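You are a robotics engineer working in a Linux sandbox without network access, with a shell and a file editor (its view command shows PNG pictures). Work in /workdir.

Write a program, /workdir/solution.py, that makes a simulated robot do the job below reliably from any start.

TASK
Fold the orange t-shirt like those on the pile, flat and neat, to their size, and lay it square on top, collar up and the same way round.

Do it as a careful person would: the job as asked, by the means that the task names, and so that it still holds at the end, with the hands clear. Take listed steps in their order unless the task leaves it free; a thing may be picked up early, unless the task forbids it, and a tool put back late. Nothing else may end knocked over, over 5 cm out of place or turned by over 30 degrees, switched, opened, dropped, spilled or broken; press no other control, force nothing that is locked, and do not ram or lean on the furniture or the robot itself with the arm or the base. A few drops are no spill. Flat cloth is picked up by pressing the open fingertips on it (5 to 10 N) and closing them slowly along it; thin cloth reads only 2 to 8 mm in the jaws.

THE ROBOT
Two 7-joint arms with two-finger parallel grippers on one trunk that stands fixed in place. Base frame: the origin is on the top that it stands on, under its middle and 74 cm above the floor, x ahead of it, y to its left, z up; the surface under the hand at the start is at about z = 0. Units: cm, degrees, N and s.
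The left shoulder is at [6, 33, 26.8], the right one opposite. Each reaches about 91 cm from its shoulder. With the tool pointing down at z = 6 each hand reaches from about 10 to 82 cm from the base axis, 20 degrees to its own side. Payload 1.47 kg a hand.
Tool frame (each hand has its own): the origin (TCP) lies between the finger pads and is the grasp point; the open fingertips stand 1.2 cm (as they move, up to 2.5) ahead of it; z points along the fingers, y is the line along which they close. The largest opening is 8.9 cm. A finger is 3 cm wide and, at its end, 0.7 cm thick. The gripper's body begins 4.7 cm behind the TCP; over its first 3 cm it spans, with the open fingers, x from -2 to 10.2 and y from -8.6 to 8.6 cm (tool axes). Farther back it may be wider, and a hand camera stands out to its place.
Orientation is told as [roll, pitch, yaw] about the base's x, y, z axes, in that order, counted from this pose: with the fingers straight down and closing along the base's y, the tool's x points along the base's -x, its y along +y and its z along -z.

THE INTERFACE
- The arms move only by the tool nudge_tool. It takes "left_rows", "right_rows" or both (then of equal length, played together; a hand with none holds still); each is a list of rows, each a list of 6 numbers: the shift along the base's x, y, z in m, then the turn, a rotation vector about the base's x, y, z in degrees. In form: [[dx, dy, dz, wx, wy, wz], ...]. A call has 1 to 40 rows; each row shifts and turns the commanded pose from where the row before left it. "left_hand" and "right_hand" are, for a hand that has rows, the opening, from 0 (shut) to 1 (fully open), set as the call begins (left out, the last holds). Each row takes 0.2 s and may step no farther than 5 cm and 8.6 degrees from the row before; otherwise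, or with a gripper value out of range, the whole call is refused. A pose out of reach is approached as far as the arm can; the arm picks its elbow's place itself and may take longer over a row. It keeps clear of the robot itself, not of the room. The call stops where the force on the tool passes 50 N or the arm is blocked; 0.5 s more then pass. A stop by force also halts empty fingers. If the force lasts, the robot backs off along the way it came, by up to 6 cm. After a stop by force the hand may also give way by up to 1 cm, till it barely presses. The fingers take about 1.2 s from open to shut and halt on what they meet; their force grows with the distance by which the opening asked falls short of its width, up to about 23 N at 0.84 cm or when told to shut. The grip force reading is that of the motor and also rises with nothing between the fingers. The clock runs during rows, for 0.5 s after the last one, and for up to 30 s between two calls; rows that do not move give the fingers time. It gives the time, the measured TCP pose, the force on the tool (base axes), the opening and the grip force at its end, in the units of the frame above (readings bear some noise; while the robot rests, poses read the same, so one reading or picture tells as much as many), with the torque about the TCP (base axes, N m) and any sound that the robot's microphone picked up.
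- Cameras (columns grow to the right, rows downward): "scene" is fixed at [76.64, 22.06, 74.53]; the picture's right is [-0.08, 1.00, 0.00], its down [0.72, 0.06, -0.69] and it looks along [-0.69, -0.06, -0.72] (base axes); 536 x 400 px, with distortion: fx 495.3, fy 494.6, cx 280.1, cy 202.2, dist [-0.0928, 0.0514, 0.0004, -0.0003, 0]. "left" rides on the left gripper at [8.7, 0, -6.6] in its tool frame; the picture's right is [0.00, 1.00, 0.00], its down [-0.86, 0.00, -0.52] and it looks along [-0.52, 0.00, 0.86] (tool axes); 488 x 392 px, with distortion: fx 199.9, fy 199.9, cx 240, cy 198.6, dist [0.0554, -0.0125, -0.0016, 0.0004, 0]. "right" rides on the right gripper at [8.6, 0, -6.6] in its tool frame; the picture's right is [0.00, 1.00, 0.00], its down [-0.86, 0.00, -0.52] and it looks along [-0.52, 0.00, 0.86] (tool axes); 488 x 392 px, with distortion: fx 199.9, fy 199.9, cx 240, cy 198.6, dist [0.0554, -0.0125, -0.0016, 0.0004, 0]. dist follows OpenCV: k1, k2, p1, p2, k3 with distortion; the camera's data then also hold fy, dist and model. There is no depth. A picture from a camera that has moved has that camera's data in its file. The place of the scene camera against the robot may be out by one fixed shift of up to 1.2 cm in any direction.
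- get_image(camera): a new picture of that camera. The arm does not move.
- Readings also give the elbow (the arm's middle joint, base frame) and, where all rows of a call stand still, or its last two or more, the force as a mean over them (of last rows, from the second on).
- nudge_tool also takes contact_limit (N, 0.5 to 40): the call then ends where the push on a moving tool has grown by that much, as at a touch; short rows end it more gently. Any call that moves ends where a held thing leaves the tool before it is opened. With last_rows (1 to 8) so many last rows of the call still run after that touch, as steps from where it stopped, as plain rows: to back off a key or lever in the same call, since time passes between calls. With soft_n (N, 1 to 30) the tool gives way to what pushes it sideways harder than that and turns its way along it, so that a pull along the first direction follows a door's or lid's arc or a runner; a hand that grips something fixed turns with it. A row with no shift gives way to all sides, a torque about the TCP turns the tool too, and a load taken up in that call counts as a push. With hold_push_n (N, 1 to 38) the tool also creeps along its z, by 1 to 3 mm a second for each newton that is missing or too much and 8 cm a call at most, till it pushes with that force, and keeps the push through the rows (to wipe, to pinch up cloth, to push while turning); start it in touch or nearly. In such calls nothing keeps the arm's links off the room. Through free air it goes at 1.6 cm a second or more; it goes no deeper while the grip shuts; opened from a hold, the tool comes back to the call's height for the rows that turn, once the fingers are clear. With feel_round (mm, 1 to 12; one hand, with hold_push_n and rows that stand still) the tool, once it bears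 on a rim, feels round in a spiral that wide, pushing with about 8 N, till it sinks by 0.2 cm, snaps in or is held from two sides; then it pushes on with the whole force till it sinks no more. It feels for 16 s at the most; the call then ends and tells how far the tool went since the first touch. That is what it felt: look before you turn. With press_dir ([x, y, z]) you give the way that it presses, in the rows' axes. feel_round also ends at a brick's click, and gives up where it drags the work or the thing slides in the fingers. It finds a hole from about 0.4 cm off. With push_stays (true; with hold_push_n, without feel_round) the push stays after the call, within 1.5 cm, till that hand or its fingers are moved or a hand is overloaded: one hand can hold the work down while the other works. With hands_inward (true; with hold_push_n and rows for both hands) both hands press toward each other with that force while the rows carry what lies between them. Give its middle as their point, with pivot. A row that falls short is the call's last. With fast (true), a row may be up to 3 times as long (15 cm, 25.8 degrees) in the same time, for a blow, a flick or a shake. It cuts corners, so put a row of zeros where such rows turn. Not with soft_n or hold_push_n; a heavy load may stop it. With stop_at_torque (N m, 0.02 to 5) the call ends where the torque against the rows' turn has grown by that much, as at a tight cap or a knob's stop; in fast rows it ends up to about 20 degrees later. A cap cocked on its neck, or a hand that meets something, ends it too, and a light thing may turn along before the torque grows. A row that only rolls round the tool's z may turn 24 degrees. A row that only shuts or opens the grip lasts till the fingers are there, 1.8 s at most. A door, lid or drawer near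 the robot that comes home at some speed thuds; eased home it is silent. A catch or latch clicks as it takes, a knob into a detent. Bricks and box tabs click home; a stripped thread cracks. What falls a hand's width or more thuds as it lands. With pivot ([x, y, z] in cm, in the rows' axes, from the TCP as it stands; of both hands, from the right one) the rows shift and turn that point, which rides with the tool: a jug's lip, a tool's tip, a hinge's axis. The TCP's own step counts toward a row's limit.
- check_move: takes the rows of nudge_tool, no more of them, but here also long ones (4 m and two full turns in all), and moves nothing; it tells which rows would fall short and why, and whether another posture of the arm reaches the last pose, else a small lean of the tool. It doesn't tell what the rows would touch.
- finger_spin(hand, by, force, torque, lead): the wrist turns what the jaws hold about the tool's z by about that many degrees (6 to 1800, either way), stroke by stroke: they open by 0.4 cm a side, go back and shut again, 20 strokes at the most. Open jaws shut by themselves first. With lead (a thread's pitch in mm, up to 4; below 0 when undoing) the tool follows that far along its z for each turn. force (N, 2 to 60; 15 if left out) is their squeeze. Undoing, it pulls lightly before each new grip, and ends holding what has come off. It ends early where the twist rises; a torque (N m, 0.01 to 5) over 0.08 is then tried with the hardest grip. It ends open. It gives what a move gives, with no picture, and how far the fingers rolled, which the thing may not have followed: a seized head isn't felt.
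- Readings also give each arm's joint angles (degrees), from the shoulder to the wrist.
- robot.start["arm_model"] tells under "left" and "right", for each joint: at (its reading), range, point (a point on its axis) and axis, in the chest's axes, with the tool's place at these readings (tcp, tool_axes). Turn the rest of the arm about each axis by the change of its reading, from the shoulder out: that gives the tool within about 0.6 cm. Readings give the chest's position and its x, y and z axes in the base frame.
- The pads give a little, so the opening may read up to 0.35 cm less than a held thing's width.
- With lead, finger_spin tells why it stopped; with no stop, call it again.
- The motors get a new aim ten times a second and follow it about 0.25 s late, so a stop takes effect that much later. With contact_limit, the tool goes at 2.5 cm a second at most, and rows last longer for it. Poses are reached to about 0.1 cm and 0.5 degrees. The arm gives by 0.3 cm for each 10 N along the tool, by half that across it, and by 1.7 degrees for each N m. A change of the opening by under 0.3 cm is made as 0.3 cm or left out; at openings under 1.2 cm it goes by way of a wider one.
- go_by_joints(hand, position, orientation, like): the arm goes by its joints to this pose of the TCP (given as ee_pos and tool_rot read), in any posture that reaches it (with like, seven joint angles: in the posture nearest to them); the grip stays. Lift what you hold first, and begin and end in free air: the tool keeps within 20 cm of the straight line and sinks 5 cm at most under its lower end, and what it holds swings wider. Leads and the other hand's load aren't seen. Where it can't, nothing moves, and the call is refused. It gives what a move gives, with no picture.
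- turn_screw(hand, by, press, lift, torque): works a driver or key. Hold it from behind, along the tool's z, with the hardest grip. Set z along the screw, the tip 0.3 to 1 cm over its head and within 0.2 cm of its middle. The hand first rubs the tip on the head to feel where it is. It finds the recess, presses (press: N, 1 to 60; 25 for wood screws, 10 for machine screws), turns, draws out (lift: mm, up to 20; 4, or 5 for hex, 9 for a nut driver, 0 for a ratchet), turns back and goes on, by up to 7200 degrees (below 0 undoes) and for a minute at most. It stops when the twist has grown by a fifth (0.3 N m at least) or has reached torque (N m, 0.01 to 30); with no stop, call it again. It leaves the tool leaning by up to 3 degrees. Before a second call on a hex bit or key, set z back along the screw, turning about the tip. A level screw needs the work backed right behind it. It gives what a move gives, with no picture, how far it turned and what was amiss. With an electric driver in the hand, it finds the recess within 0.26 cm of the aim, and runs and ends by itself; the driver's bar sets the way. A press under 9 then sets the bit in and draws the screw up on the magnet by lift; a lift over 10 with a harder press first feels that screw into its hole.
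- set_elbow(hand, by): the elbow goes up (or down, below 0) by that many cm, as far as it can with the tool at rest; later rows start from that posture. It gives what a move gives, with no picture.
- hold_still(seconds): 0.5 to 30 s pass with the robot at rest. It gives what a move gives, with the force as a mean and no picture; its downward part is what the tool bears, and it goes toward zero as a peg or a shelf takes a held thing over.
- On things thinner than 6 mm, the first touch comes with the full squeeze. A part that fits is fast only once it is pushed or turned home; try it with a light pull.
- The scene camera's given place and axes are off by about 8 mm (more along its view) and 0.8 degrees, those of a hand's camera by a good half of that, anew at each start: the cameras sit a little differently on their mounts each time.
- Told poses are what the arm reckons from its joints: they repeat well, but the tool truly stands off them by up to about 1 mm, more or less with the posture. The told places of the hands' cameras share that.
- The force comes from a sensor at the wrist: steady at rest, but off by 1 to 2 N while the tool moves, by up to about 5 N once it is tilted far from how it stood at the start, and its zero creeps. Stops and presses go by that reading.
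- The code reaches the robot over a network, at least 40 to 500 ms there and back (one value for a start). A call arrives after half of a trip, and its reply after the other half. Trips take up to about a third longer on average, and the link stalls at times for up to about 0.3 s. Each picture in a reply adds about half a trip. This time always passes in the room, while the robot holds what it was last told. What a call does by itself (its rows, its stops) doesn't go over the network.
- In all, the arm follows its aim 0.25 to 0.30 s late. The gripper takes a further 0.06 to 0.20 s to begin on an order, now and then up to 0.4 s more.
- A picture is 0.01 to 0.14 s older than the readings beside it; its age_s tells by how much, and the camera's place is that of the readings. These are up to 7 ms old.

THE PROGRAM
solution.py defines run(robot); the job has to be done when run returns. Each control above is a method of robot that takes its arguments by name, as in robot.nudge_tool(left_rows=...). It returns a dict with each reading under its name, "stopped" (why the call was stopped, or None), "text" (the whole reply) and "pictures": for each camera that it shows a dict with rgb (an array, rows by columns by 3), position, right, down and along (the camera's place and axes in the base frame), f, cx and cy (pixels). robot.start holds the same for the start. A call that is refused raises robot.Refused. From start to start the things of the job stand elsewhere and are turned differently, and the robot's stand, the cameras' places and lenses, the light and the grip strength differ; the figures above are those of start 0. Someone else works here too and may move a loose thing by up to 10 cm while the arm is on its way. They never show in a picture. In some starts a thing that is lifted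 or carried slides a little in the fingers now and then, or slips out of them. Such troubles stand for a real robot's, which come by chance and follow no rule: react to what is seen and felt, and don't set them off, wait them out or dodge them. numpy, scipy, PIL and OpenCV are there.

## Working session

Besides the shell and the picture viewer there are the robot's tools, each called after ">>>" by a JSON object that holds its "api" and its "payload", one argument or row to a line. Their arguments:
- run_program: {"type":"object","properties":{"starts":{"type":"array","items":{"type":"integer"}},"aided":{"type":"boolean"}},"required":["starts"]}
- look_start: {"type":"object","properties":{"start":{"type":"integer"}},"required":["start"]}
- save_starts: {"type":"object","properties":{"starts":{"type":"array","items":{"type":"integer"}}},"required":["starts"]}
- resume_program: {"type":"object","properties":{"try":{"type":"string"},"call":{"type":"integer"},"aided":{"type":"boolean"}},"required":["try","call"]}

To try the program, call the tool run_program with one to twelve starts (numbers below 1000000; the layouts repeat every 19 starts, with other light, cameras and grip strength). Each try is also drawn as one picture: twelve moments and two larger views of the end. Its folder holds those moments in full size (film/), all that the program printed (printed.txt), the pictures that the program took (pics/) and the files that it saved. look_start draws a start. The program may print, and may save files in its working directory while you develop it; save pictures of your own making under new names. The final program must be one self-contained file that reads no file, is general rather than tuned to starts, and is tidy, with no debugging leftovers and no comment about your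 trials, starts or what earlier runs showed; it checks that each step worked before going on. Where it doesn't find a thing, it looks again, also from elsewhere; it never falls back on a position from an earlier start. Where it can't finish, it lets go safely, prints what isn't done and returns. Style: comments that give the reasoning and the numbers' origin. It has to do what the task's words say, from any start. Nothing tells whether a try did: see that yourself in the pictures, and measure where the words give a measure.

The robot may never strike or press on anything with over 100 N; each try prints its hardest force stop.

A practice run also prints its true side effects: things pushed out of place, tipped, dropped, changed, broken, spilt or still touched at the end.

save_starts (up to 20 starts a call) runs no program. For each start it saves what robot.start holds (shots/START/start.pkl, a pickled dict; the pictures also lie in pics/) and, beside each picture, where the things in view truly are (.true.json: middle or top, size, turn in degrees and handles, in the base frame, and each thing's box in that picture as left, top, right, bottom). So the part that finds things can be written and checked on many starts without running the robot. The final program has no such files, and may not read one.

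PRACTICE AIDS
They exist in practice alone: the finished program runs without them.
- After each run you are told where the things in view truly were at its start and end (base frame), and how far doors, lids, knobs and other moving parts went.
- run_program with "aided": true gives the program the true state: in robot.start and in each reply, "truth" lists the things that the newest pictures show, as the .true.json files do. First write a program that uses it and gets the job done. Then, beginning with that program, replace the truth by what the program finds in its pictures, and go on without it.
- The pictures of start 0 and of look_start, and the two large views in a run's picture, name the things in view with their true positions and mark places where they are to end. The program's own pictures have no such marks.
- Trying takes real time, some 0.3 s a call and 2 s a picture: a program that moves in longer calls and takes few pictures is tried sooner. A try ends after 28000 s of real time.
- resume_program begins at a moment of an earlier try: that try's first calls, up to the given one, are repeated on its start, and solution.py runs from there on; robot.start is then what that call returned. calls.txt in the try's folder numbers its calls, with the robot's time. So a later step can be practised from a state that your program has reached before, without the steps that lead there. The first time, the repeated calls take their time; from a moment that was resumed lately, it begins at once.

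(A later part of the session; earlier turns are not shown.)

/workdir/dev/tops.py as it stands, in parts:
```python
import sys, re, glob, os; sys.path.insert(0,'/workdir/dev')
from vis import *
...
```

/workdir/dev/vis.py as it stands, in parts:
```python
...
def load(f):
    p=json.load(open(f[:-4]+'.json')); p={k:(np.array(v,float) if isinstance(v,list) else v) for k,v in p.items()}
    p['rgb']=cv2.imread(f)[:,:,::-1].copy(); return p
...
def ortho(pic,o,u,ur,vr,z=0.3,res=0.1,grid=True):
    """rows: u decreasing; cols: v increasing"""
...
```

View /workdir/tmp/b.png

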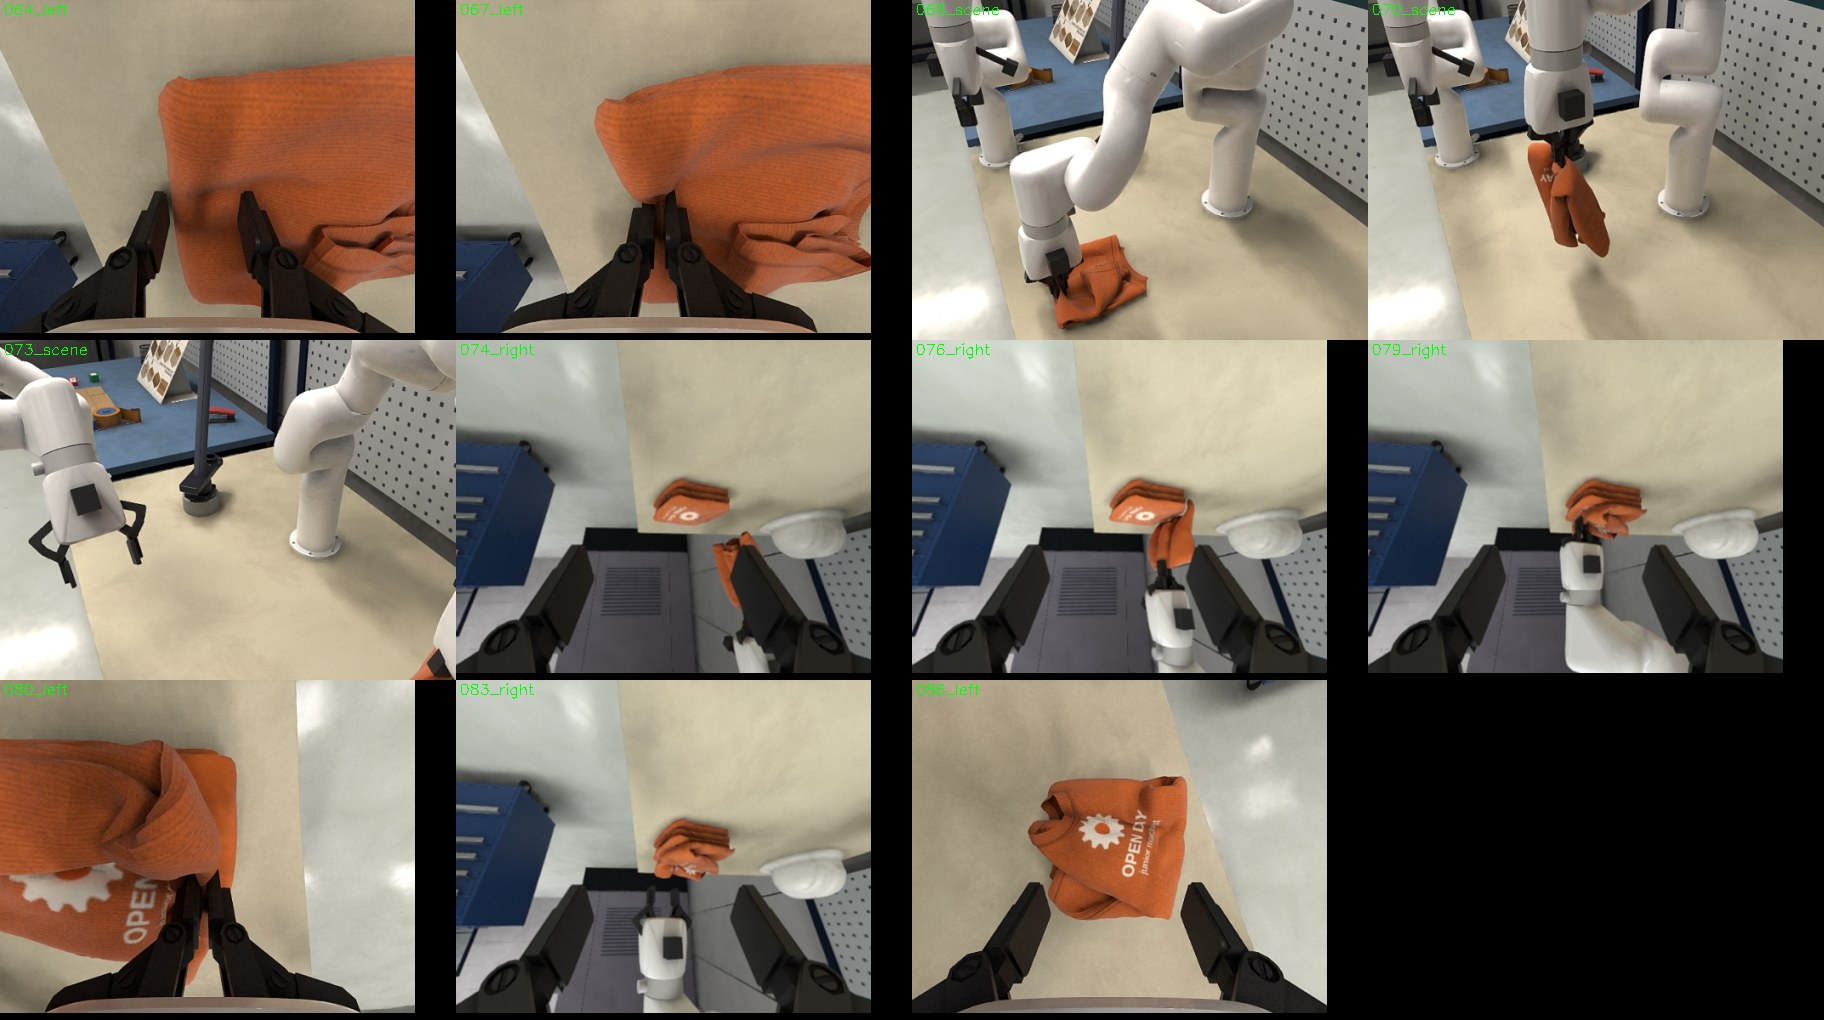

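```bash
cd /workdir; cat > dev/lib1.py <<'EOF'
import time
import numpy as np, cv2
from scipy.spatial.transform import Rotation as Rot
LOG=open('log.txt','w')
def say(*a): print(*a,file=LOG,flush=True)
def rot_of(rpy): return Rot.from_euler('xyz', rpy, degrees=True)
def yawrot(yaw): return Rot.from_euler('z',yaw,degrees=True)
H=('left','right'); Z=np.array([0,0,1.])
def things(d):
    t=d['truth']; return t['things'] if isinstance(t,dict) else t
def shirt_truth(d): return [x for x in things(d) if x['name']=='orange t-shirt'][0]
class Frame:
    def __init__(s,o,u):
        s.o=np.array([o[0],o[1],0.]); s.u=np.array([u[0],u[1],0.]); s.u/=np.linalg.norm(s.u); s.v=np.array([s.u[1],-s.u[0],0.])
        s.yaw=np.degrees(np.arctan2(s.v[1],s.v[0]))-90
    def P(s,u,v,z): return s.o+u*s.u+v*s.v+z*Z
    def uv(s,p): d=np.array(p)-s.o; return np.round([d@s.u,d@s.v,d[2]],1).tolist()
    def pose(s,u,v,z,spin=0,lv=0,lu=0,tip=2.5):
        R=Rot.from_rotvec(s.v*-lu*-1,degrees=True)*Rot.from_rotvec(-s.u*lv*-1,degrees=True)*yawrot(s.yaw+spin)
        L=Rot.from_rotvec(np.cross(-Z,s.u*lu+s.v*lv),degrees=True)
        R=L*yawrot(s.yaw+spin)
        return s.P(u,v,z)-tip*R.apply([0,0,-1.]),R
    def view(s,u,v,h,spin=-90,pitch=15):
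        R=yawrot(s.yaw+spin)*Rot.from_euler('y',pitch,degrees=True)
        return s.P(u,v,h)-R.apply([-8.7,0,6.6]),R
def frame_of(d):
    c=np.array(shirt_truth(d)['own_corners']); v=c[0]-c[1]
    return Frame((c[0]+c[1])/2,[-v[1],v[0]])
def pile_of(d):
    t=max([x for x in things(d) if x['name'].startswith('folded')],key=lambda x:x['centre'][2]); y=np.radians(t['yaw'])
    return Frame(t['centre'],[-np.sin(y),np.cos(y)])
class Stop(Exception): pass
class Bot:
    def __init__(s, robot):
        s.r=robot; s.last=robot.start; s.n=0; s.t0=time.time(); s.sync(); s.F=None
    def frame(s,F): s.F=F; say('FRAME',np.round(F.o[:2],2).tolist(),np.round(F.u[:2],4).tolist())
    def sync(s):
        s.p={h:np.array(s.last[h+'_ee_pos'],float) for h in H}
        s.R={h:rot_of(s.last[h+'_tool_rot']) for h in H}
    def log(s,tag,hands=H):
        d=s.last
        say(f"[{s.n} {tag}] t={d['time_s']} real={time.time()-s.t0:.0f}", d.get('stopped') or '', *[l for l in d['text'].split('\n') if 'reach' in l or 'short' in l or 'sound' in l or 'heard' in l])
        for h in hands:
            say('   ',h[0],s.F.uv(d[h+'_ee_pos']),[int(round(q)) for q in d[h+'_tool_rot']],'F',d[h+'_force'],'w',d[h+'_width'],'g',d[h+'_grasp_force'],'q',[int(q) for q in d[h+'_joint angles']])
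    def path(s, tag, left=None, right=None, grip={}, **kw):
        P={'left':left,'right':right}; rows={}
        for h in H:
            if P[h] is None: continue
            p,R=s.p[h],s.R[h]; rr=[]
            for q,Q in P[h]:
                q=np.array(q,float)
                rr.append([float(x) for x in np.r_[(q-p)/100,(Q*R.inv()).as_rotvec(degrees=True)]]); p,R=q,Q
            rows[h]=rr
        n=max(len(r) for r in rows.values())
        for h in rows: rows[h]+= [[0.]*6]*(n-len(rows[h]))
        for i in range(0,n,40):
            a={h+'_rows':rows[h][i:i+40] for h in rows}
            a.update({h+'_hand':min(1.0,grip[h]/8.9) for h in grip})
            s.last=s.r.nudge_tool(**a,**kw); s.n+=1
            if s.last['stopped']: break
        s.sync(); s.log(tag,list(rows))
        if s.last['stopped'] and 'contact_limit' not in kw: raise Stop(s.last['stopped'])
        return s.last
    def line(s,h,way,step=4.0,astep=8.0):
        p,R=s.p[h],s.R[h]; out=[]
        for q,Q in way:
            q=np.array(q,float); Q=R if Q is None else Q
            rv=(Q*R.inv()).as_rotvec(degrees=True)
            m=max(1,int(np.ceil(max(np.linalg.norm(q-p)/step,np.linalg.norm(rv)/astep))))
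            for i in range(1,m+1): out.append((p+(q-p)*i/m,Rot.from_rotvec(rv*i/m,degrees=True)*R))
            p,R=q,Q
        return out
    def go(s,tag,left=None,right=None,step=4.8,astep=8.4,**kw):
        return s.path(tag,left and s.line('left',left,step,astep),right and s.line('right',right,step,astep),**kw)
    def still(s,tag,hands,n,**kw):
        return s.path(tag,**{h:[(s.p[h],s.R[h])]*n for h in hands},**kw)
    def up(s,h,z): return (np.r_[s.p[h][:2],max(z,s.p[h][2])],None)
    def pic(s,cam,tag=''):
        d=s.r.get_image(camera=cam); s.n+=1; F=s.F
        try:
            s.truth=t=shirt_truth(d); say(f'[{s.n} pic {cam} {tag}] TRUTH',[F.uv(c) for c in t['own_corners']],'neck',F.uv(t['neck']),'top',t['top_z'],'open',t['lies_open'])
        except Exception as e: say(f'[{s.n} pic {cam} {tag}]')
        p=d['pictures'][cam]
        import pickle; pickle.dump(dict(p,o=F.o,u=F.u),open(f'p{s.n:03d}_{tag or cam}.pkl','wb'))
        return p
    def pinch(s,hands,n=5,f=6):
        s.still('press',hands,n,hold_push_n=f)
        s.still('shut',hands,2,hold_push_n=f,grip={h:0 for h in hands})
def run(robot):
    try: main(robot)
    except Stop as e: print('STOP',e)
EOF
cat > dev/steps1.py <<'EOF'
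def park(F): return F.pose(22,34,20,-180)
def look(b,F,u,v,h,tag):
    b.go('look',left=[b.up('left',9),F.pose(18,22,14,-180),park(F)],right=[b.up('right',12),F.view(u,v,h)],grip={'right':8.9})
    return b.pic('right',tag)
def side(b,F,sg,w=2.8,lean=0,zs=0.8,sweep=5,c=0,hgt=0.7,toe=0,su=29.0,sv=23.0):
    """c: v of the shirt's middle line"""
    hv=15+0.4-w/2; sv=sv+0.3-w/2; hu=2.0
    L=lambda v,z,lv=0,lu=0,k=1:F.pose(su,c+sg*v,z,-180+sg*toe*k,sg*lv,lu)
    Rr=lambda v,z,lv=0:F.pose(hu,c+sg*v,z,-180,sg*lv)
    via=[F.pose(16,c,12,-180)] if sg<0 else []
    b.go('above',left=via+[L(sv,7),L(sv,0.8)],right=[Rr(hv,10),Rr(hv,0.8)],grip={'left':w,'right':w})
    b.pinch(H)
    fv=9.3+(w/2-0.2)
    def arc(P,v0,t,h,**k):
        d=v0-fv
        return P(fv+d*np.cos(np.pi*t),0.3+0.8*t+h*d*np.sin(np.pi*t),lean*t,**k)
    T=np.linspace(0,1,15)[1:]
    b.path('fold',left=[arc(L,sv,t,hgt,lu=22*np.sin(np.pi*t),k=1-2*t) for t in T],right=[arc(Rr,hv,t,0.9) for t in T])
    b.pic('left','held')
    b.still('open',H,1,grip={'left':2.6,'right':2.6})
    le,re=2*fv-sv,2*fv-hv
    zz=zs+abs(np.sin(np.radians(lean)))*2.0
    b.go('sweep',left=[L(le-0.5,zz+0.2,lean,k=-1),L(le-sweep,zz+0.2,lean,k=-1),L(le-sweep-1,3,lean,k=-1)],right=[Rr(re-0.5,zz,lean),Rr(re-sweep,zz,lean),Rr(re-sweep-1,3,lean)],step=1.3)
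def half(b,F,c,w=2.8,toe=35,pull=13,zs=1.2,sweep=4,hu=0):
    def P(h,u,z,out=0,lu=0):
        sg=1 if h=='left' else -1
        return F.pose(u,c+sg*(7.0+out),z,-sg*(90-toe),0,lu)
    u0=hu-0.4+w/2
    b.go('above',left=[F.pose(8,c+14,12,-110),P('left',u0,6),P('left',u0,1.2)],right=[F.pose(4,c-14,16,-20),P('right',u0,6),P('right',u0,1.2)],grip={'left':w,'right':w})
    b.pinch(H,6)
    b.go('pull',**{h:[P(h,u0-1,1.0),P(h,u0-pull,1.0)] for h in H},step=2)
    b.pic('scene','pulled')
    uf=F.uv(b.truth['neck'])[0]+1.3-20.2; us=u0-pull; d=uf-us
    T=np.linspace(0,1,21)[1:]
    b.path('fold',**{h:[P(h,uf-(d-0.4*t)*np.cos(np.pi*t),1.0+0.6*t+0.8*d*np.sin(np.pi*t)) for t in T] for h in H})
    b.pic('scene','held')
    b.still('open',H,1,grip={'left':2.6,'right':2.6})
    e=uf+d-0.4
    b.go('sweep',**{h:[P(h,e+0.5,zs),P(h,e+sweep,zs,1),P(h,e+sweep,4,1.5),P(h,e-3,10,5)] for h in H},step=1.3)
EOF
cat > dev/e5.py <<'EOF'
def main(robot):
    b=Bot(robot); F=frame_of(robot.start); b.frame(F)
    key=round(robot.start['left_ee_pos'][0])
    V={38:dict(),44:dict(w=2.2,zs=0.6),37:dict(lean=25),43:dict(toe=-25,su=28.2,sv=22.6)}[key]
    b.go('turn',left=[F.pose(20,28,22,-90),F.pose(22,26,16,-180)],right=[F.pose(5,-5,25,-90),F.pose(2,5,16,-180)])
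    side(b,F,1,**V)
    look(b,F,19,0,42,'top1')
    c=F.uv(b.truth['neck'])[1]
    side(b,F,-1,c=c,**V)
    look(b,F,19,0,42,'top2')
    c=F.uv(b.truth['neck'])[1]
    half(b,F,c)
    look(b,F,15,0,32,'top3')
EOF
cat > dev/tp.py <<'EOF'
import sys, glob, os, pickle; sys.path.insert(0,'/workdir/dev')
from vis import *
# tp.py out cols u0,u1,v0,v1,z,res files...
out=sys.argv[1]; cols=int(sys.argv[2]); ims=[]
for f in sys.argv[3:]:
    if ',' in f and not os.path.exists(f): box=None if f=='raw,' else [float(x) for x in f.split(',')]; continue
    p=pickle.load(open(f,'rb'))
    im=p['rgb'][:,:,::-1].copy() if box is None else ortho(p,p['o'],p['u'],box[0:2],box[2:4],z=box[4],res=box[5])
    cv2.putText(im,f.split('/')[-2][:12]+' '+os.path.basename(f)[1:-4],(20,26),0,0.45,(0,255,0),1); ims.append(im)
h=max(i.shape[0] for i in ims); w=max(i.shape[1] for i in ims)
ims=[cv2.copyMakeBorder(i,0,h-i.shape[0],0,w-i.shape[1],0) for i in ims]
while len(ims)%cols: ims.append(np.zeros_like(ims[0]))
cv2.imwrite(out,np.vstack([np.hstack(ims[i:i+cols]) for i in range(0,len(ims),cols)]))
EOF
cat dev/lib1.py dev/steps1.py dev/e5.py > solution.py
```

```text
(no output)
```

>>> {"api": "run_program", "payload": {
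  "starts": [0,1,2,3],
  "aided": true
}}

```text
start 0: the program ran to its end; ended at 80 s after 30 calls; force stops 0; side effects: none; picture: runs/007_start0/film.png
truly, at the start (base frame, cm): orange t-shirt middle [30.0, 15.9, 0.2], its own corners (two of the hem, then the upper outer ends) [[55.3, 13.5, 0.2], [35.2, -8.9, 0.3], [7.1, 5.6, 0.3], [37.8, 39.8, 0.3]], the middle of its top edge [16.6, 28.0, 0.2], 100% lying open; folded orange t-shirt middle [65.9, 45.1, 5.1], turned 34.0 degrees; folded orange t-shirt middle [65.8, 45.6, 3.0], turned 35.0 degrees; folded orange t-shirt middle [65.8, 44.7, 1.0], turned 33.0 degrees
truly, at the end (base frame, cm): orange t-shirt middle [32.9, 11.7, 1.4], its own corners (two of the hem, then the upper outer ends) [[30.4, 3.7, 4.2], [21.2, 19.3, 2.0], [34.7, 16.4, 2.0], [30.7, 11.5, 1.1]], the middle of its top edge [25.1, 17.3, 0.2], 27% lying open

start 1: the program ran to its end; ended at 17 s after 5 calls; force stops 0; side effects: od tee is still touched; picture: runs/007_start1/film.png
truly, at the start (base frame, cm): orange t-shirt middle [30.2, 14.2, 0.2], its own corners (two of the hem, then the upper outer ends) [[55.7, 13.8, 0.2], [37.4, -10.2, 0.3], [8.2, 2.1, 0.3], [36.2, 38.7, 0.3]], the middle of its top edge [15.9, 25.2, 0.2], 100% lying open; folded orange t-shirt middle [66.7, 46.0, 5.1], turned 20.0 degrees; folded orange t-shirt middle [67.0, 46.4, 3.0], turned 21.0 degrees; folded orange t-shirt middle [66.7, 45.6, 1.0], turned 18.0 degrees; hard hat middle [46.6, 87.7, 7.0], turned 125.0 degrees
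truly, at the end (base frame, cm): orange t-shirt middle [31.0, 14.7, 0.4], its own corners (two of the hem, then the upper outer ends) [[56.2, 14.5, 0.2], [38.5, -9.5, 0.3], [9.1, 2.5, 0.2], [34.6, 35.6, 6.0]], the middle of its top edge [16.7, 25.6, 0.2], 100% lying open; folded orange t-shirt middle [66.7, 46.0, 5.1], turned 20.0 degrees; folded orange t-shirt middle [66.7, 45.6, 1.0], turned 18.0 degrees; folded orange t-shirt middle [67.0, 46.4, 3.0], turned 21.0 degrees
STOP stopped in row 4 (right hand): the held thing left the tool; the commanded pose is now the measured one

start 2: the program ran to its end; ended at 77 s after 30 calls; force stops 0; side effects: none; picture: runs/007_start2/film.png
truly, at the start (base frame, cm): orange t-shirt middle [30.4, 15.2, 0.2], its own corners (two of the hem, then the upper outer ends) [[55.8, 13.8, 0.2], [36.6, -9.4, 0.3], [7.9, 3.9, 0.3], [37.2, 39.4, 0.3]], the middle of its top edge [16.5, 26.7, 0.2], 100% lying open; folded orange t-shirt middle [63.5, 45.0, 5.1], turned 43.0 degrees; folded orange t-shirt middle [63.2, 45.7, 3.0], turned 44.0 degrees; folded orange t-shirt middle [63.2, 44.8, 1.0], turned 42.0 degrees
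truly, at the end (base frame, cm): orange t-shirt middle [34.3, 12.4, 1.2], its own corners (two of the hem, then the upper outer ends) [[28.6, 23.4, 0.2], [20.5, 13.5, 0.7], [34.9, 12.3, 2.8], [34.4, 11.9, 0.9]], the middle of its top edge [27.7, 17.6, 0.2], 31% lying open; folded orange t-shirt middle [63.5, 45.0, 5.1], turned 43.0 degrees

start 3: the program ran to its end; ended at 79 s after 30 calls; force stops 0; side effects: none; picture: runs/007_start3/film.png
truly, at the start (base frame, cm): orange t-shirt middle [33.3, 15.7, 0.2], its own corners (two of the hem, then the upper outer ends) [[58.6, 13.3, 0.2], [38.5, -9.2, 0.3], [10.4, 5.3, 0.3], [41.2, 39.6, 0.3]], the middle of its top edge [19.9, 27.8, 0.2], 100% lying open; folded orange t-shirt middle [68.2, 40.9, 5.1], turned 26.0 degrees; folded orange t-shirt middle [68.3, 41.4, 3.0], turned 27.0 degrees; folded orange t-shirt middle [68.1, 40.5, 1.0], turned 25.0 degrees; hard hat middle [46.7, 87.7, 7.0], turned 125.0 degrees
truly, at the end (base frame, cm): orange t-shirt middle [39.3, 13.8, 1.2], its own corners (two of the hem, then the upper outer ends) [[31.9, 21.6, 0.4], [28.8, 16.9, 0.6], [42.8, 18.5, 1.7], [36.5, 12.3, 1.1]], the middle of its top edge [32.4, 19.8, 0.2], 28% lying open
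```

```bash
cd /workdir; python3 dev/tp.py tmp/a.png 6 -3,42,-15,15,0.8,0.1 runs/007_start{0,2,3}/p*top[12].pkl  -8,37,-15,15,1.2,0.1 runs/007_start{0,2,3}/p*top3.pkl; python3 dev/tp.py tmp/b.png 4 raw, runs/007_start{0,2}/p*held.pkl runs/007_start{0,2}/p*pulled.pkl; cut -c1-150 runs/007_start0/log.txt | grep -v "^    [lr]"; grep -h -A2 shut runs/007_start{1,2,3}/log.txt | cut -c1-100| sed 's/F \[.*\] w/w/'
```

```text
FRAME [45.25, 2.3] [-0.7443, 0.6679]
[1 turn] t=6.3 real=4 
[2 above] t=8.2 real=6 
[3 press] t=10.0 real=13 
[4 shut] t=12.3 real=26 
[5 fold] t=15.9 real=58 
[6 pic left held] TRUTH [[0.2, 7.1, 0.7], [-0.4, -13.7, 0.2], [30.1, -21.9, 0.3], [30.0, -0.0, 0.6]] neck [38.1, 1.0, 0.2] top 2.8 open 0.81
[7 open] t=17.9 real=73 
[8 sweep] t=20.2 real=82 
[9 look] t=23.6 real=84 
[10 pic right top1] TRUTH [[0.2, 2.5, 1.7], [-0.2, -13.5, 0.2], [29.7, -21.7, 0.2], [29.9, -0.9, 1.2]] neck [37.7, 1.2, 0.2] top 2.6 open 0.78
[11 above] t=28.2 real=89 
[12 press] t=30.0 real=95 
[13 shut] t=36.0 real=125 
[14 fold] t=39.6 real=146 
[15 pic left held] TRUTH [[0.0, 2.8, 1.7], [-0.2, -6.6, 1.4], [29.6, 1.6, 0.9], [29.7, -1.8, 1.3]] neck [37.6, -0.2, 0.2] top 3.0 open 0.55
[16 open] t=41.7 real=159 
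[17 sweep] t=43.9 real=170 
[18 look] t=47.3 real=172 
[19 pic right top2] TRUTH [[0.1, 3.5, 1.7], [0.0, -1.5, 1.1], [29.4, 7.7, 2.0], [29.8, 1.5, 1.2]] neck [37.8, 3.6, 0.2] top 2.4 open 0.53
[20 above] t=52.4 real=179 
[21 press] t=54.4 real=187 
[22 shut] t=60.5 real=217 
[23 pull] t=62.6 real=227 
[24 pic scene pulled] TRUTH [[-11.2, 5.0, -1.7], [-13.3, -2.0, 1.2], [17.2, 3.4, 2.0], [16.8, -2.8, 1.3]] neck [25.3, -2.3, 0.2] top 2.6 open 0.52
[25 fold] t=67.8 real=249 
[26 pic scene held] TRUTH [[11.7, -8.7, 4.3], [23.2, -1.8, 2.1], [17.3, 3.4, 2.0], [17.0, -2.9, 1.0]] neck [25.3, -2.3, 0.1] top 5.0 open 0.26
[27 open] t=69.9 real=259 
[28 sweep] t=73.7 real=268 
[29 look] t=79.3 real=273 
[30 pic right top3] TRUTH [[12.0, -8.9, 4.2], [29.3, -3.4, 2.0], [17.3, 3.4, 2.0], [17.0, -2.9, 1.1]] neck [25.0, -2.3, 0.2] top 4.9 open 0.27
[4 shut] t=15.4 real=55 
    l [28.9, 22.3, 2.7] [0, 0, 143] w 0.2 g 10.3 q [-35, -3, 29, 161, 4, 21, -47
    r [2.0, 14.4, 2.8] [0, 0, 143] w 0.0 g 22.9 q [43, 53, 2, 70, -2, 55, 83]
--
[4 shut] t=16.1 real=50 
    l [29.0, 21.9, 2.7] [0, 0, 140] w 0.24 g 10.2 q [-20, -1, 12, 159, 1, 21, -4
    r [2.0, 14.2, 2.7] [0, 0, 140] w 0.36 g 25.8 q [47, 53, -3, 70, 3, 56, 82]
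--
[13 shut] t=36.8 real=134 
    l [28.9, -20.8, 2.7] [0, 0, 140] w 0.15 g 25.8 q [42, -9, 42, 165, 16, 21, 29]
    r [2.0, -12.6, 2.7] [0, 0, 141] w 0.24 g 26.3 q [30, 11, 10, 142, -4, 26, 83]
--
[22 shut] t=57.2 real=203 
    l [0.9, 7.8, 2.7] [0, 0, -95] w 0.21 g 26.0 q [27, 25, 0, 120, 0, 34, 113]
    r [1.1, -6.1, 2.9] [0, 0, 16] w 0.27 g 25.6 q [39, 19, 2, 128, -1, 31, -152]
--
[4 shut] t=12.8 real=33 
    l [28.1, 21.5, 2.8] [0, 0, 113] w 0.43 g 25.0 q [-42, 5, 35, 151, -7, 24, -6
    r [2.0, 14.1, 2.7] [0, 0, 139] w 0.36 g 24.6 q [43, 57, 0, 62, 0, 59, 84]
--
[13 shut] t=36.3 real=144 
    l [28.0, -20.5, 2.8] [0, 0, 163] w 0.36 g 7.5 q [10, -18, 73, 163, 40, 27, 29
    r [2.0, -12.7, 2.7] [0, 0, 138] w 0.23 g 24.7 q [33, 13, 6, 139, -2, 27, 82]
--
[22 shut] t=59.9 real=238 
    l [0.9, 8.2, 2.9] [0, 0, -97] w 0.33 g 24.5 q [13, 29, 14, 113, -11, 38, 118]
    r [1.0, -5.6, 2.9] [0, 0, 13] w 0.26 g 5.0 q [38, 23, 1, 123, -1, 33, -152]
```

View /workdir/tmp/a.png

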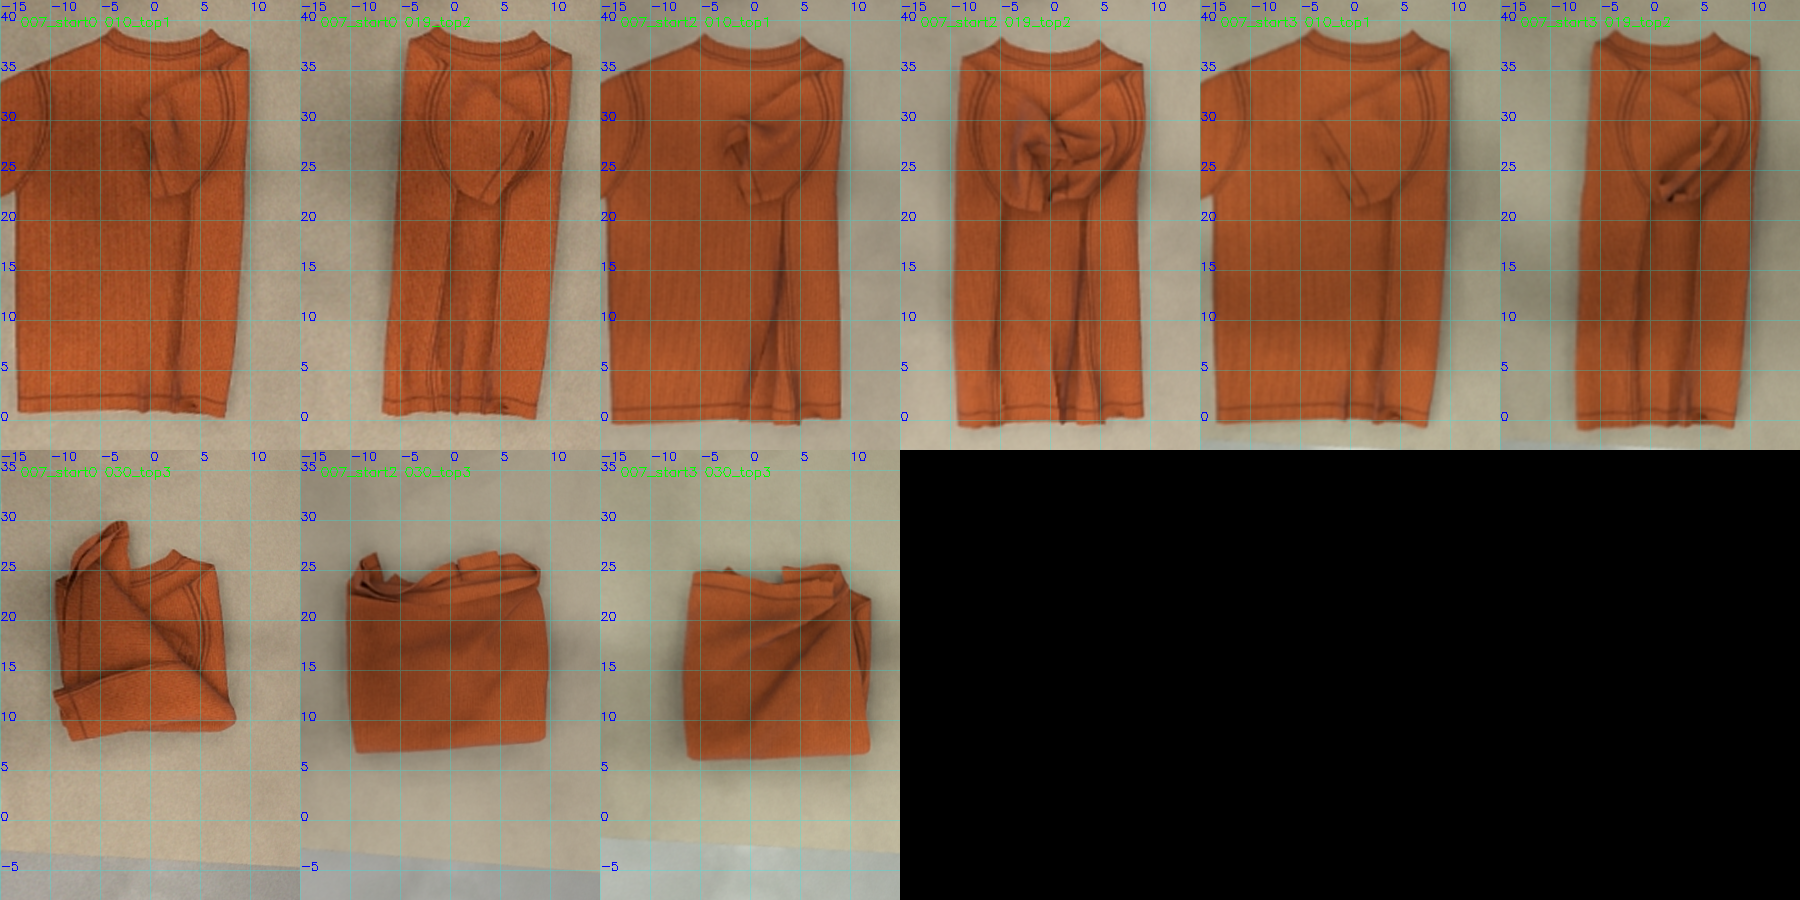

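View /workdir/tmp/b.png

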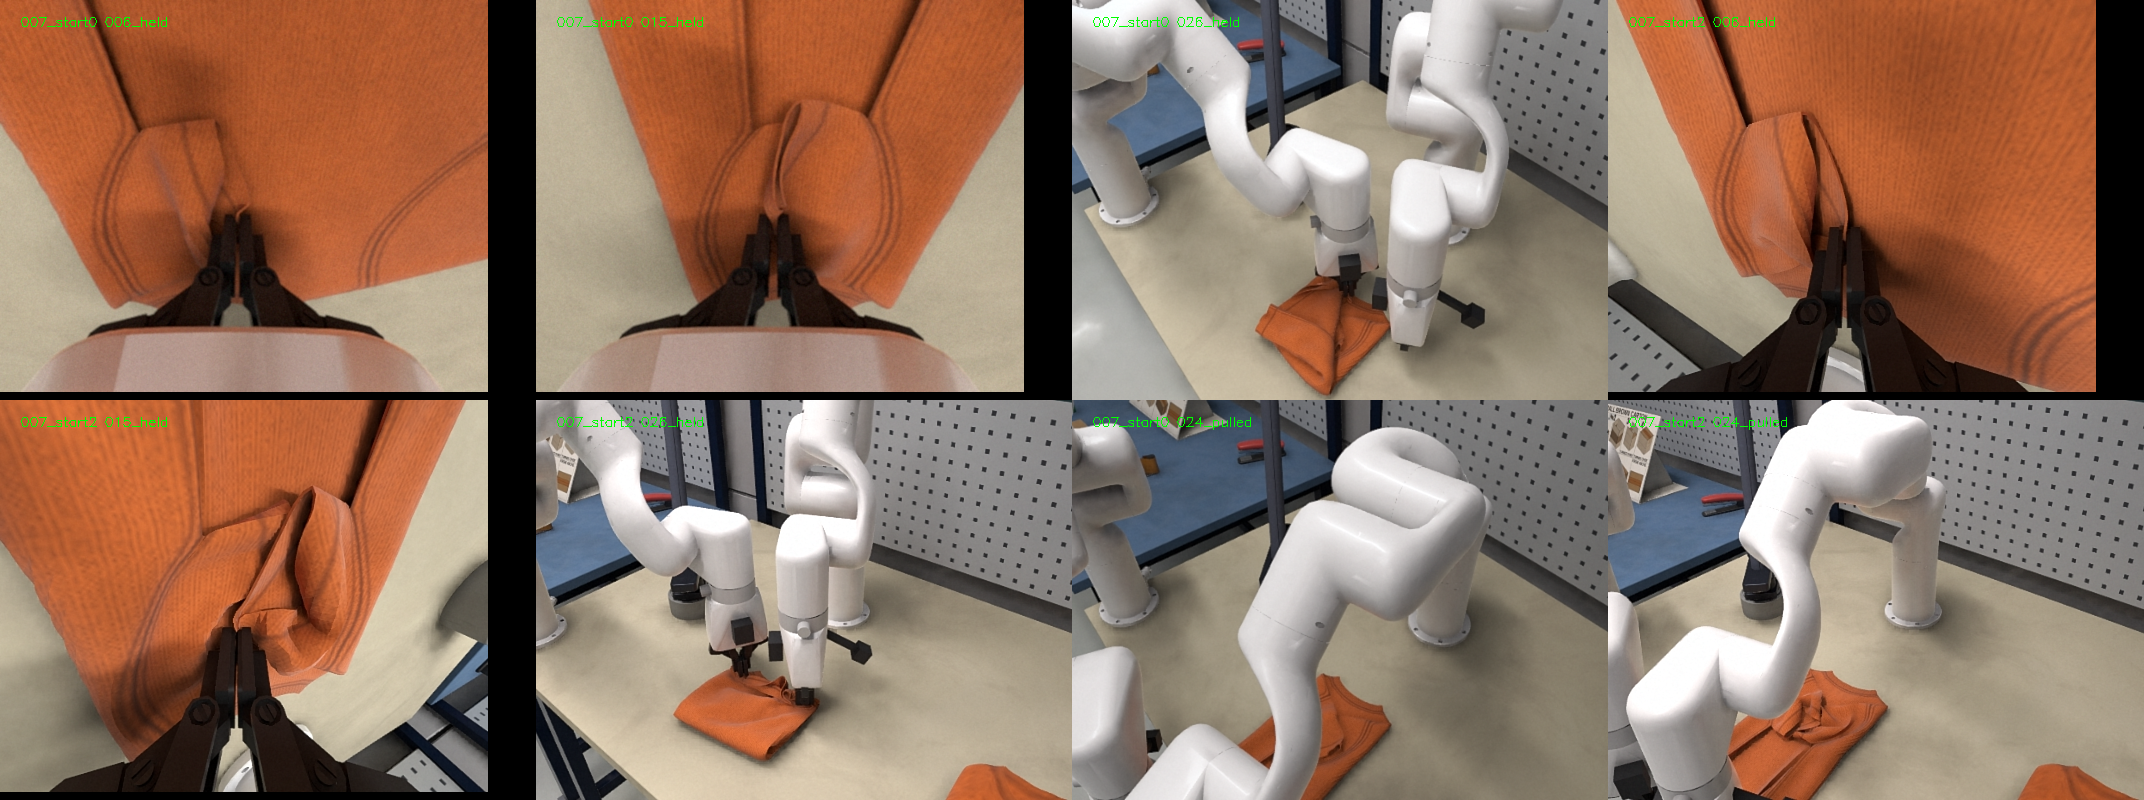

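```bash
cd /workdir; cat >> dev/steps1.py <<'EOF'
F3=Frame([48.55,2.05],[-0.7458,0.6662]); G3=Frame([68.2,40.9],[-np.sin(np.radians(26)),np.cos(np.radians(26))])
EOF
cat > dev/e6.py <<'EOF'
def main(robot):
    b=Bot(robot); F=F3; b.frame(F)
    w=4.0; ve=-6.6; v0=ve-0.5+w/2
    def P(h,v,z,lv=0): return F.pose(21.8,v,z,-12,lv) if h=='left' else F.pose(8.2,v,z,-180,lv)
    b.go('above',left=[F.pose(22,22,20,-90),F.pose(22,8,12,-30),P('left',v0,6),P('left',v0,2)],right=[F.pose(0,-8,20,-150),P('right',v0,7),P('right',v0,2)],grip={'left':w,'right':w})
    b.pinch(H,7)
    b.pic('scene','pinch')
    b.go('lift',**{h:[P(h,v0+1,4),P(h,v0+6,12),P(h,v0+8,18)] for h in H},step=2)
    b.pic('scene','hang')
    b.go('lay',**{h:[P(h,v0+12,14),P(h,v0+20,5,-10),P(h,v0+23,1.8,-20)] for h in H},step=1.6)
    b.pic('scene','laid')
    b.still('open',H,1,grip={'left':4,'right':4})
    b.go('away',**{h:[P(h,v0+26,2.8,-20),P(h,v0+27,7,-10)] for h in H},step=1.3)
    b.go('look',left=[F.pose(22,30,18,-90),park(F)],right=[b.up('right',14),F.view(14,10,32)],grip={'right':8.9})
    b.pic('right','top4'); b.pic('scene','end')
EOF
cat dev/lib1.py dev/steps1.py dev/e6.py > solution.py
```

```text
(no output)
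```

>>> {"api": "resume_program", "payload": {
  "try": "runs/007_start3",
  "call": 30,
  "aided": true
}}

```text
start 3: the program ran to its end; ended at 100 s after 13 calls; force stops 0; side effects: none; picture: runs/008_start3/film.png
truly, at the start (base frame, cm): orange t-shirt middle [33.3, 15.7, 0.2], its own corners (two of the hem, then the upper outer ends) [[58.6, 13.3, 0.2], [38.5, -9.2, 0.3], [10.4, 5.3, 0.3], [41.2, 39.6, 0.3]], the middle of its top edge [19.9, 27.8, 0.2], 100% lying open; folded orange t-shirt middle [68.2, 40.9, 5.1], turned 26.0 degrees; folded orange t-shirt middle [68.3, 41.4, 3.0], turned 27.0 degrees; folded orange t-shirt middle [68.1, 40.5, 1.0], turned 25.0 degrees; hard hat middle [46.7, 87.7, 7.0], turned 125.0 degrees
truly, at the end (base frame, cm): orange t-shirt middle [45.6, 15.2, 2.3], its own corners (two of the hem, then the upper outer ends) [[33.3, 12.2, 0.2], [39.3, 26.6, 0.8], [46.6, 12.9, 0.8], [42.8, 10.0, 4.4]], the middle of its top edge [37.9, 6.7, 0.2], 28% lying open; folded orange t-shirt middle [68.2, 40.9, 5.1], turned 26.0 degrees; folded orange t-shirt middle [68.1, 40.5, 1.0], turned 25.0 degrees; folded orange t-shirt middle [68.3, 41.4, 3.0], turned 27.0 degrees
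```

```bash
cd /workdir; R=$(ls -d runs/* | tail -1); echo $R; cut -c1-170 $R/log.txt | sed 's/F \[.*\] w/w/' | grep -A2 -E "shut|reach|pic|lift"; python3 dev/tp.py tmp/a.png 3 raw, $R/p*{pinch,hang,laid,end}.pkl 0,28,-5,30,1.5,0.07 $R/p*top4.pkl
```

```text
runs/008_start3
[3 shut] t=88.5 real=34 
    l [21.6, -5.2, 3.3] [0, 0, -54] w 0.26 g 24.8 q [3, -6, 40, 162, 11, 23, 159]
    r [8.3, -4.9, 3.4] [0, 0, 138] w 0.43 g 24.8 q [39, 22, 8, 122, -6, 34, 94]
[4 pic scene pinch] TRUTH [[25.7, 2.4, 0.4], [24.8, -3.3, 0.5], [15.5, 7.4, 1.8], [15.9, -1.3, 1.1]] neck [24.1, 1.4, 0.2] top 3.4 open 0.27
[5 lift] t=92.0 real=53 
    l [21.9, 2.9, 20.3] [0, 0, -54] w 0.23 g 25.1 q [1, -31, 22, 148, 13, 62, 141]
    r [8.2, 2.6, 20.1] [0, 0, 138] w 0.4 g 25.1 q [39, 21, 9, 94, -3, 65, 92]
[6 pic scene hang] TRUTH [[17.3, -3.7, 0.2], [23.8, 2.0, 13.3], [9.0, 6.2, 1.7], [8.8, -1.1, 6.8]] neck [12.1, -3.9, 0.2] top 19.8 open 0.17
[7 lay] t=95.2 real=69  right hand out of reach, approached as far as the arm can: row 11 (row 11: the arm is stretched; short by 0.6 cm and 0.0 degrees)
    l [21.8, 14.2, 8.5] [-8, -2, -54] w 0.23 g 24.9 q [-8, -2, 14, 145, 11, 42, 124]
    r [8.2, 14.0, 9.0] [8, 0, 138] w 0.4 g 25.4 q [47, 74, 5, 20, -5, 93, 91]
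[8 pic scene laid] TRUTH [[18.1, -2.6, 0.2], [23.5, 11.2, 2.3], [8.7, 6.9, 0.8], [9.5, 2.9, 5.2]] neck [11.4, -3.4, 1.3] top 8.7 open 0.25
[9 open] t=97.2 real=77 
    l [21.8, 14.3, 8.5] [-8, -2, -54] w 3.96 g 0.0 q [-8, -2, 14, 145, 11, 42, 124]
--
[10 away] t=98.3 real=82  right hand out of reach, approached as far as the arm can: row 1 (row 1: the arm is stretched; short by 1.3 cm and 2.0 degrees)
    l [21.9, 15.3, 8.0] [-10, -2, -53] w 3.96 g 0.1 q [-9, 0, 13, 143, 11, 44, 121]
    r [8.2, 13.9, 9.0] [8, 0, 138] w 3.99 g 0.0 q [47, 75, 6, 19, -5, 94, 90]
[11 look] t=99.8 real=87  right hand out of reach, approached as far as the arm can: row 1 (row 1: the arm is stretched; short by 0.9 cm and 0.0 degrees)
    l [21.9, 16.8, 9.3] [-9, -2, -61] w 3.96 g 0.0 q [-9, 0, 12, 140, 9, 46, 114]
    r [8.2, 13.7, 10.6] [8, 0, 138] w 8.84 g 0.1 q [47, 71, 4, 23, -4, 93, 90]
[12 pic right top4] TRUTH [[18.1, -2.6, 0.2], [23.3, 12.1, 0.7], [8.7, 6.8, 0.8], [9.6, 2.1, 4.4]] neck [11.0, -3.6, 0.2] top 7.7 open 0.28
[13 pic scene end] TRUTH [[18.1, -2.6, 0.2], [23.2, 12.2, 0.8], [8.7, 6.8, 0.8], [9.6, 2.1, 4.4]] neck [11.0, -3.6, 0.2] top 7.7 open 0.28
```

View /workdir/tmp/a.png

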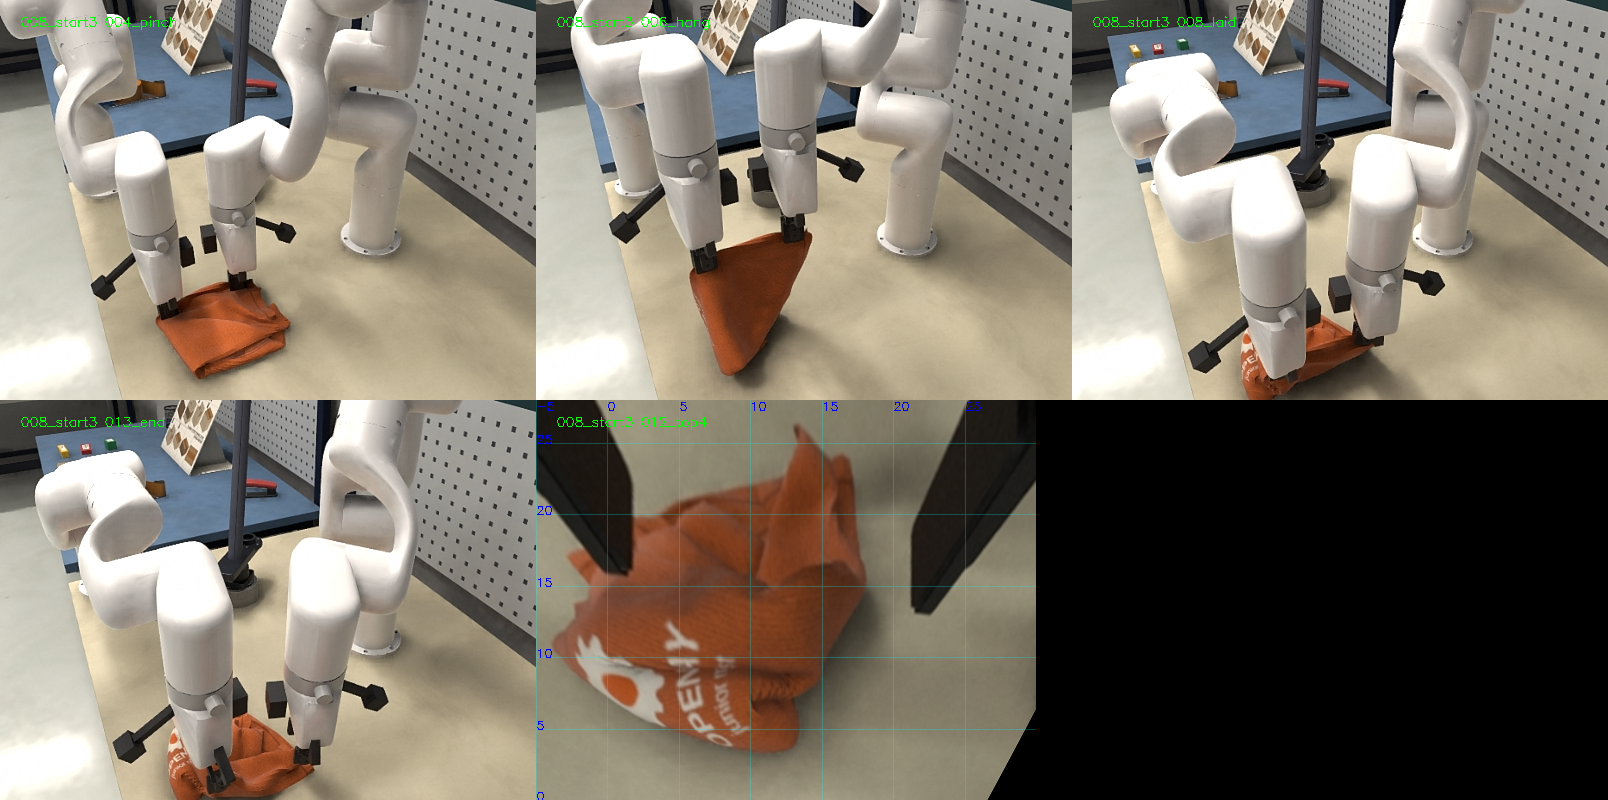

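```bash
cd /workdir; cat >> dev/steps1.py <<'EOF'
def heading_pose(p,head,z,spin,lean=0):
    """grip at p, the packet trailing; head: direction of travel in degrees"""
    a=np.radians(head); K=Frame(p,[-np.cos(a),-np.sin(a)])
    return K.pose(0,0,z,spin,0,lean)
def watch(G):
    """right hand looks at the pile from the side"""
    R=yawrot(-128)*Rot.from_euler('y',75,degrees=True)
    return np.array([52,10,26.]),R
EOF
cat > dev/e7.py <<'EOF'
def main(robot):
    b=Bot(robot); F=F3; G=G3; b.frame(F)
    w=3.6; uf=6.2; v0=2.6; sp=-270; u0=uf-0.5+w/2
    b.go('clear',right=[([30,-14,28],yawrot(-128))],left=[F.pose(14,15,18,sp)])
    b.go('above',left=[F.pose(u0,v0,8,sp),F.pose(u0,v0,2.2,sp)],grip={'left':w})
    b.pinch(['left'],8,8)
    b.pic('left','pinch')
    C=F.P(u0+7,v0,0); h0=F.yaw; h1=26
    pts=[]
    for h in np.linspace(h0,h1,14):
        a=np.radians(h); pts.append(heading_pose(C+7*np.array([np.cos(a),np.sin(a),0])+(h-h0)/(h1-h0)*5*F.v,h,2.5,sp))
    b.go('turn',left=pts,step=1.5)
    b.pic('scene','turned')
    b.go('drag',left=[heading_pose(G.P(0,-16,0),40,3,sp),heading_pose(G.P(0,-12,0),30,9,sp),heading_pose(G.P(0,-7,0),h1,9.5,sp)],step=1.6)
    b.go('w',right=[watch(G)])
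    b.pic('right','climb'); b.pic('left','climb')
    b.go('drag',left=[heading_pose(G.P(0,-2,0),h1,8,sp),heading_pose(G.P(0,8,0),h1,7.2,sp)],step=1.5)
    b.pic('right','laid'); b.pic('left','laid')
    b.still('open',['left'],2,grip={'left':5})
    b.go('away',left=[(b.p['left']+G.v*2+Z*1,None),(b.p['left']+G.v*2+Z*8,None)],step=1.5)
    b.frame(G)
    b.go('look',left=[G.view(0,0,34,-270-90+26-26,25)] if 0 else [G.view(0,0,34,-270,10)],grip={'left':8.9})
    b.pic('left','top'); b.pic('right','end')
EOF
cat dev/lib1.py dev/steps1.py dev/e7.py > solution.py
cat > dev/lg.sh <<'EOF'
#!/bin/bash
# compact log of a run
cut -c1-190 $1/log.txt | sed 's/F \[.*\] w/w/; s/ hand out of reach, approached as far as the arm can//' | awk '/shut/{k=3} /short|stopped/{print;next} /TRUTH/{print;next} k>0&&(/shut/||/^    /){print;k--;next} {k=0}'
EOF
chmod +x dev/lg.sh
```

```text
(no output)
```

>>> {"api": "resume_program", "payload": {
  "try": "runs/007_start3",
  "call": 30,
  "aided": true
}}

```text
start 3: the program ran to its end; ended at 110 s after 19 calls; force stops 0; side effects: none; picture: runs/009_start3/film.png
truly, at the start (base frame, cm): orange t-shirt middle [33.3, 15.7, 0.2], its own corners (two of the hem, then the upper outer ends) [[58.6, 13.3, 0.2], [38.5, -9.2, 0.3], [10.4, 5.3, 0.3], [41.2, 39.6, 0.3]], the middle of its top edge [19.9, 27.8, 0.2], 100% lying open; folded orange t-shirt middle [68.2, 40.9, 5.1], turned 26.0 degrees; folded orange t-shirt middle [68.3, 41.4, 3.0], turned 27.0 degrees; folded orange t-shirt middle [68.1, 40.5, 1.0], turned 25.0 degrees; hard hat middle [46.7, 87.7, 7.0], turned 125.0 degrees
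truly, at the end (base frame, cm): orange t-shirt middle [68.6, 40.9, 7.2], its own corners (two of the hem, then the upper outer ends) [[58.9, 39.8, 4.7], [62.6, 31.8, 6.0], [65.4, 45.7, 7.4], [68.6, 37.6, 7.0]], the middle of its top edge [61.0, 36.6, 4.2], 27% lying open; folded orange t-shirt middle [70.0, 41.9, 5.1], turned 27.0 degrees; folded orange t-shirt middle [68.3, 41.4, 3.0], turned 27.0 degrees; folded orange t-shirt middle [68.1, 40.5, 1.0], turned 25.0 degrees
```

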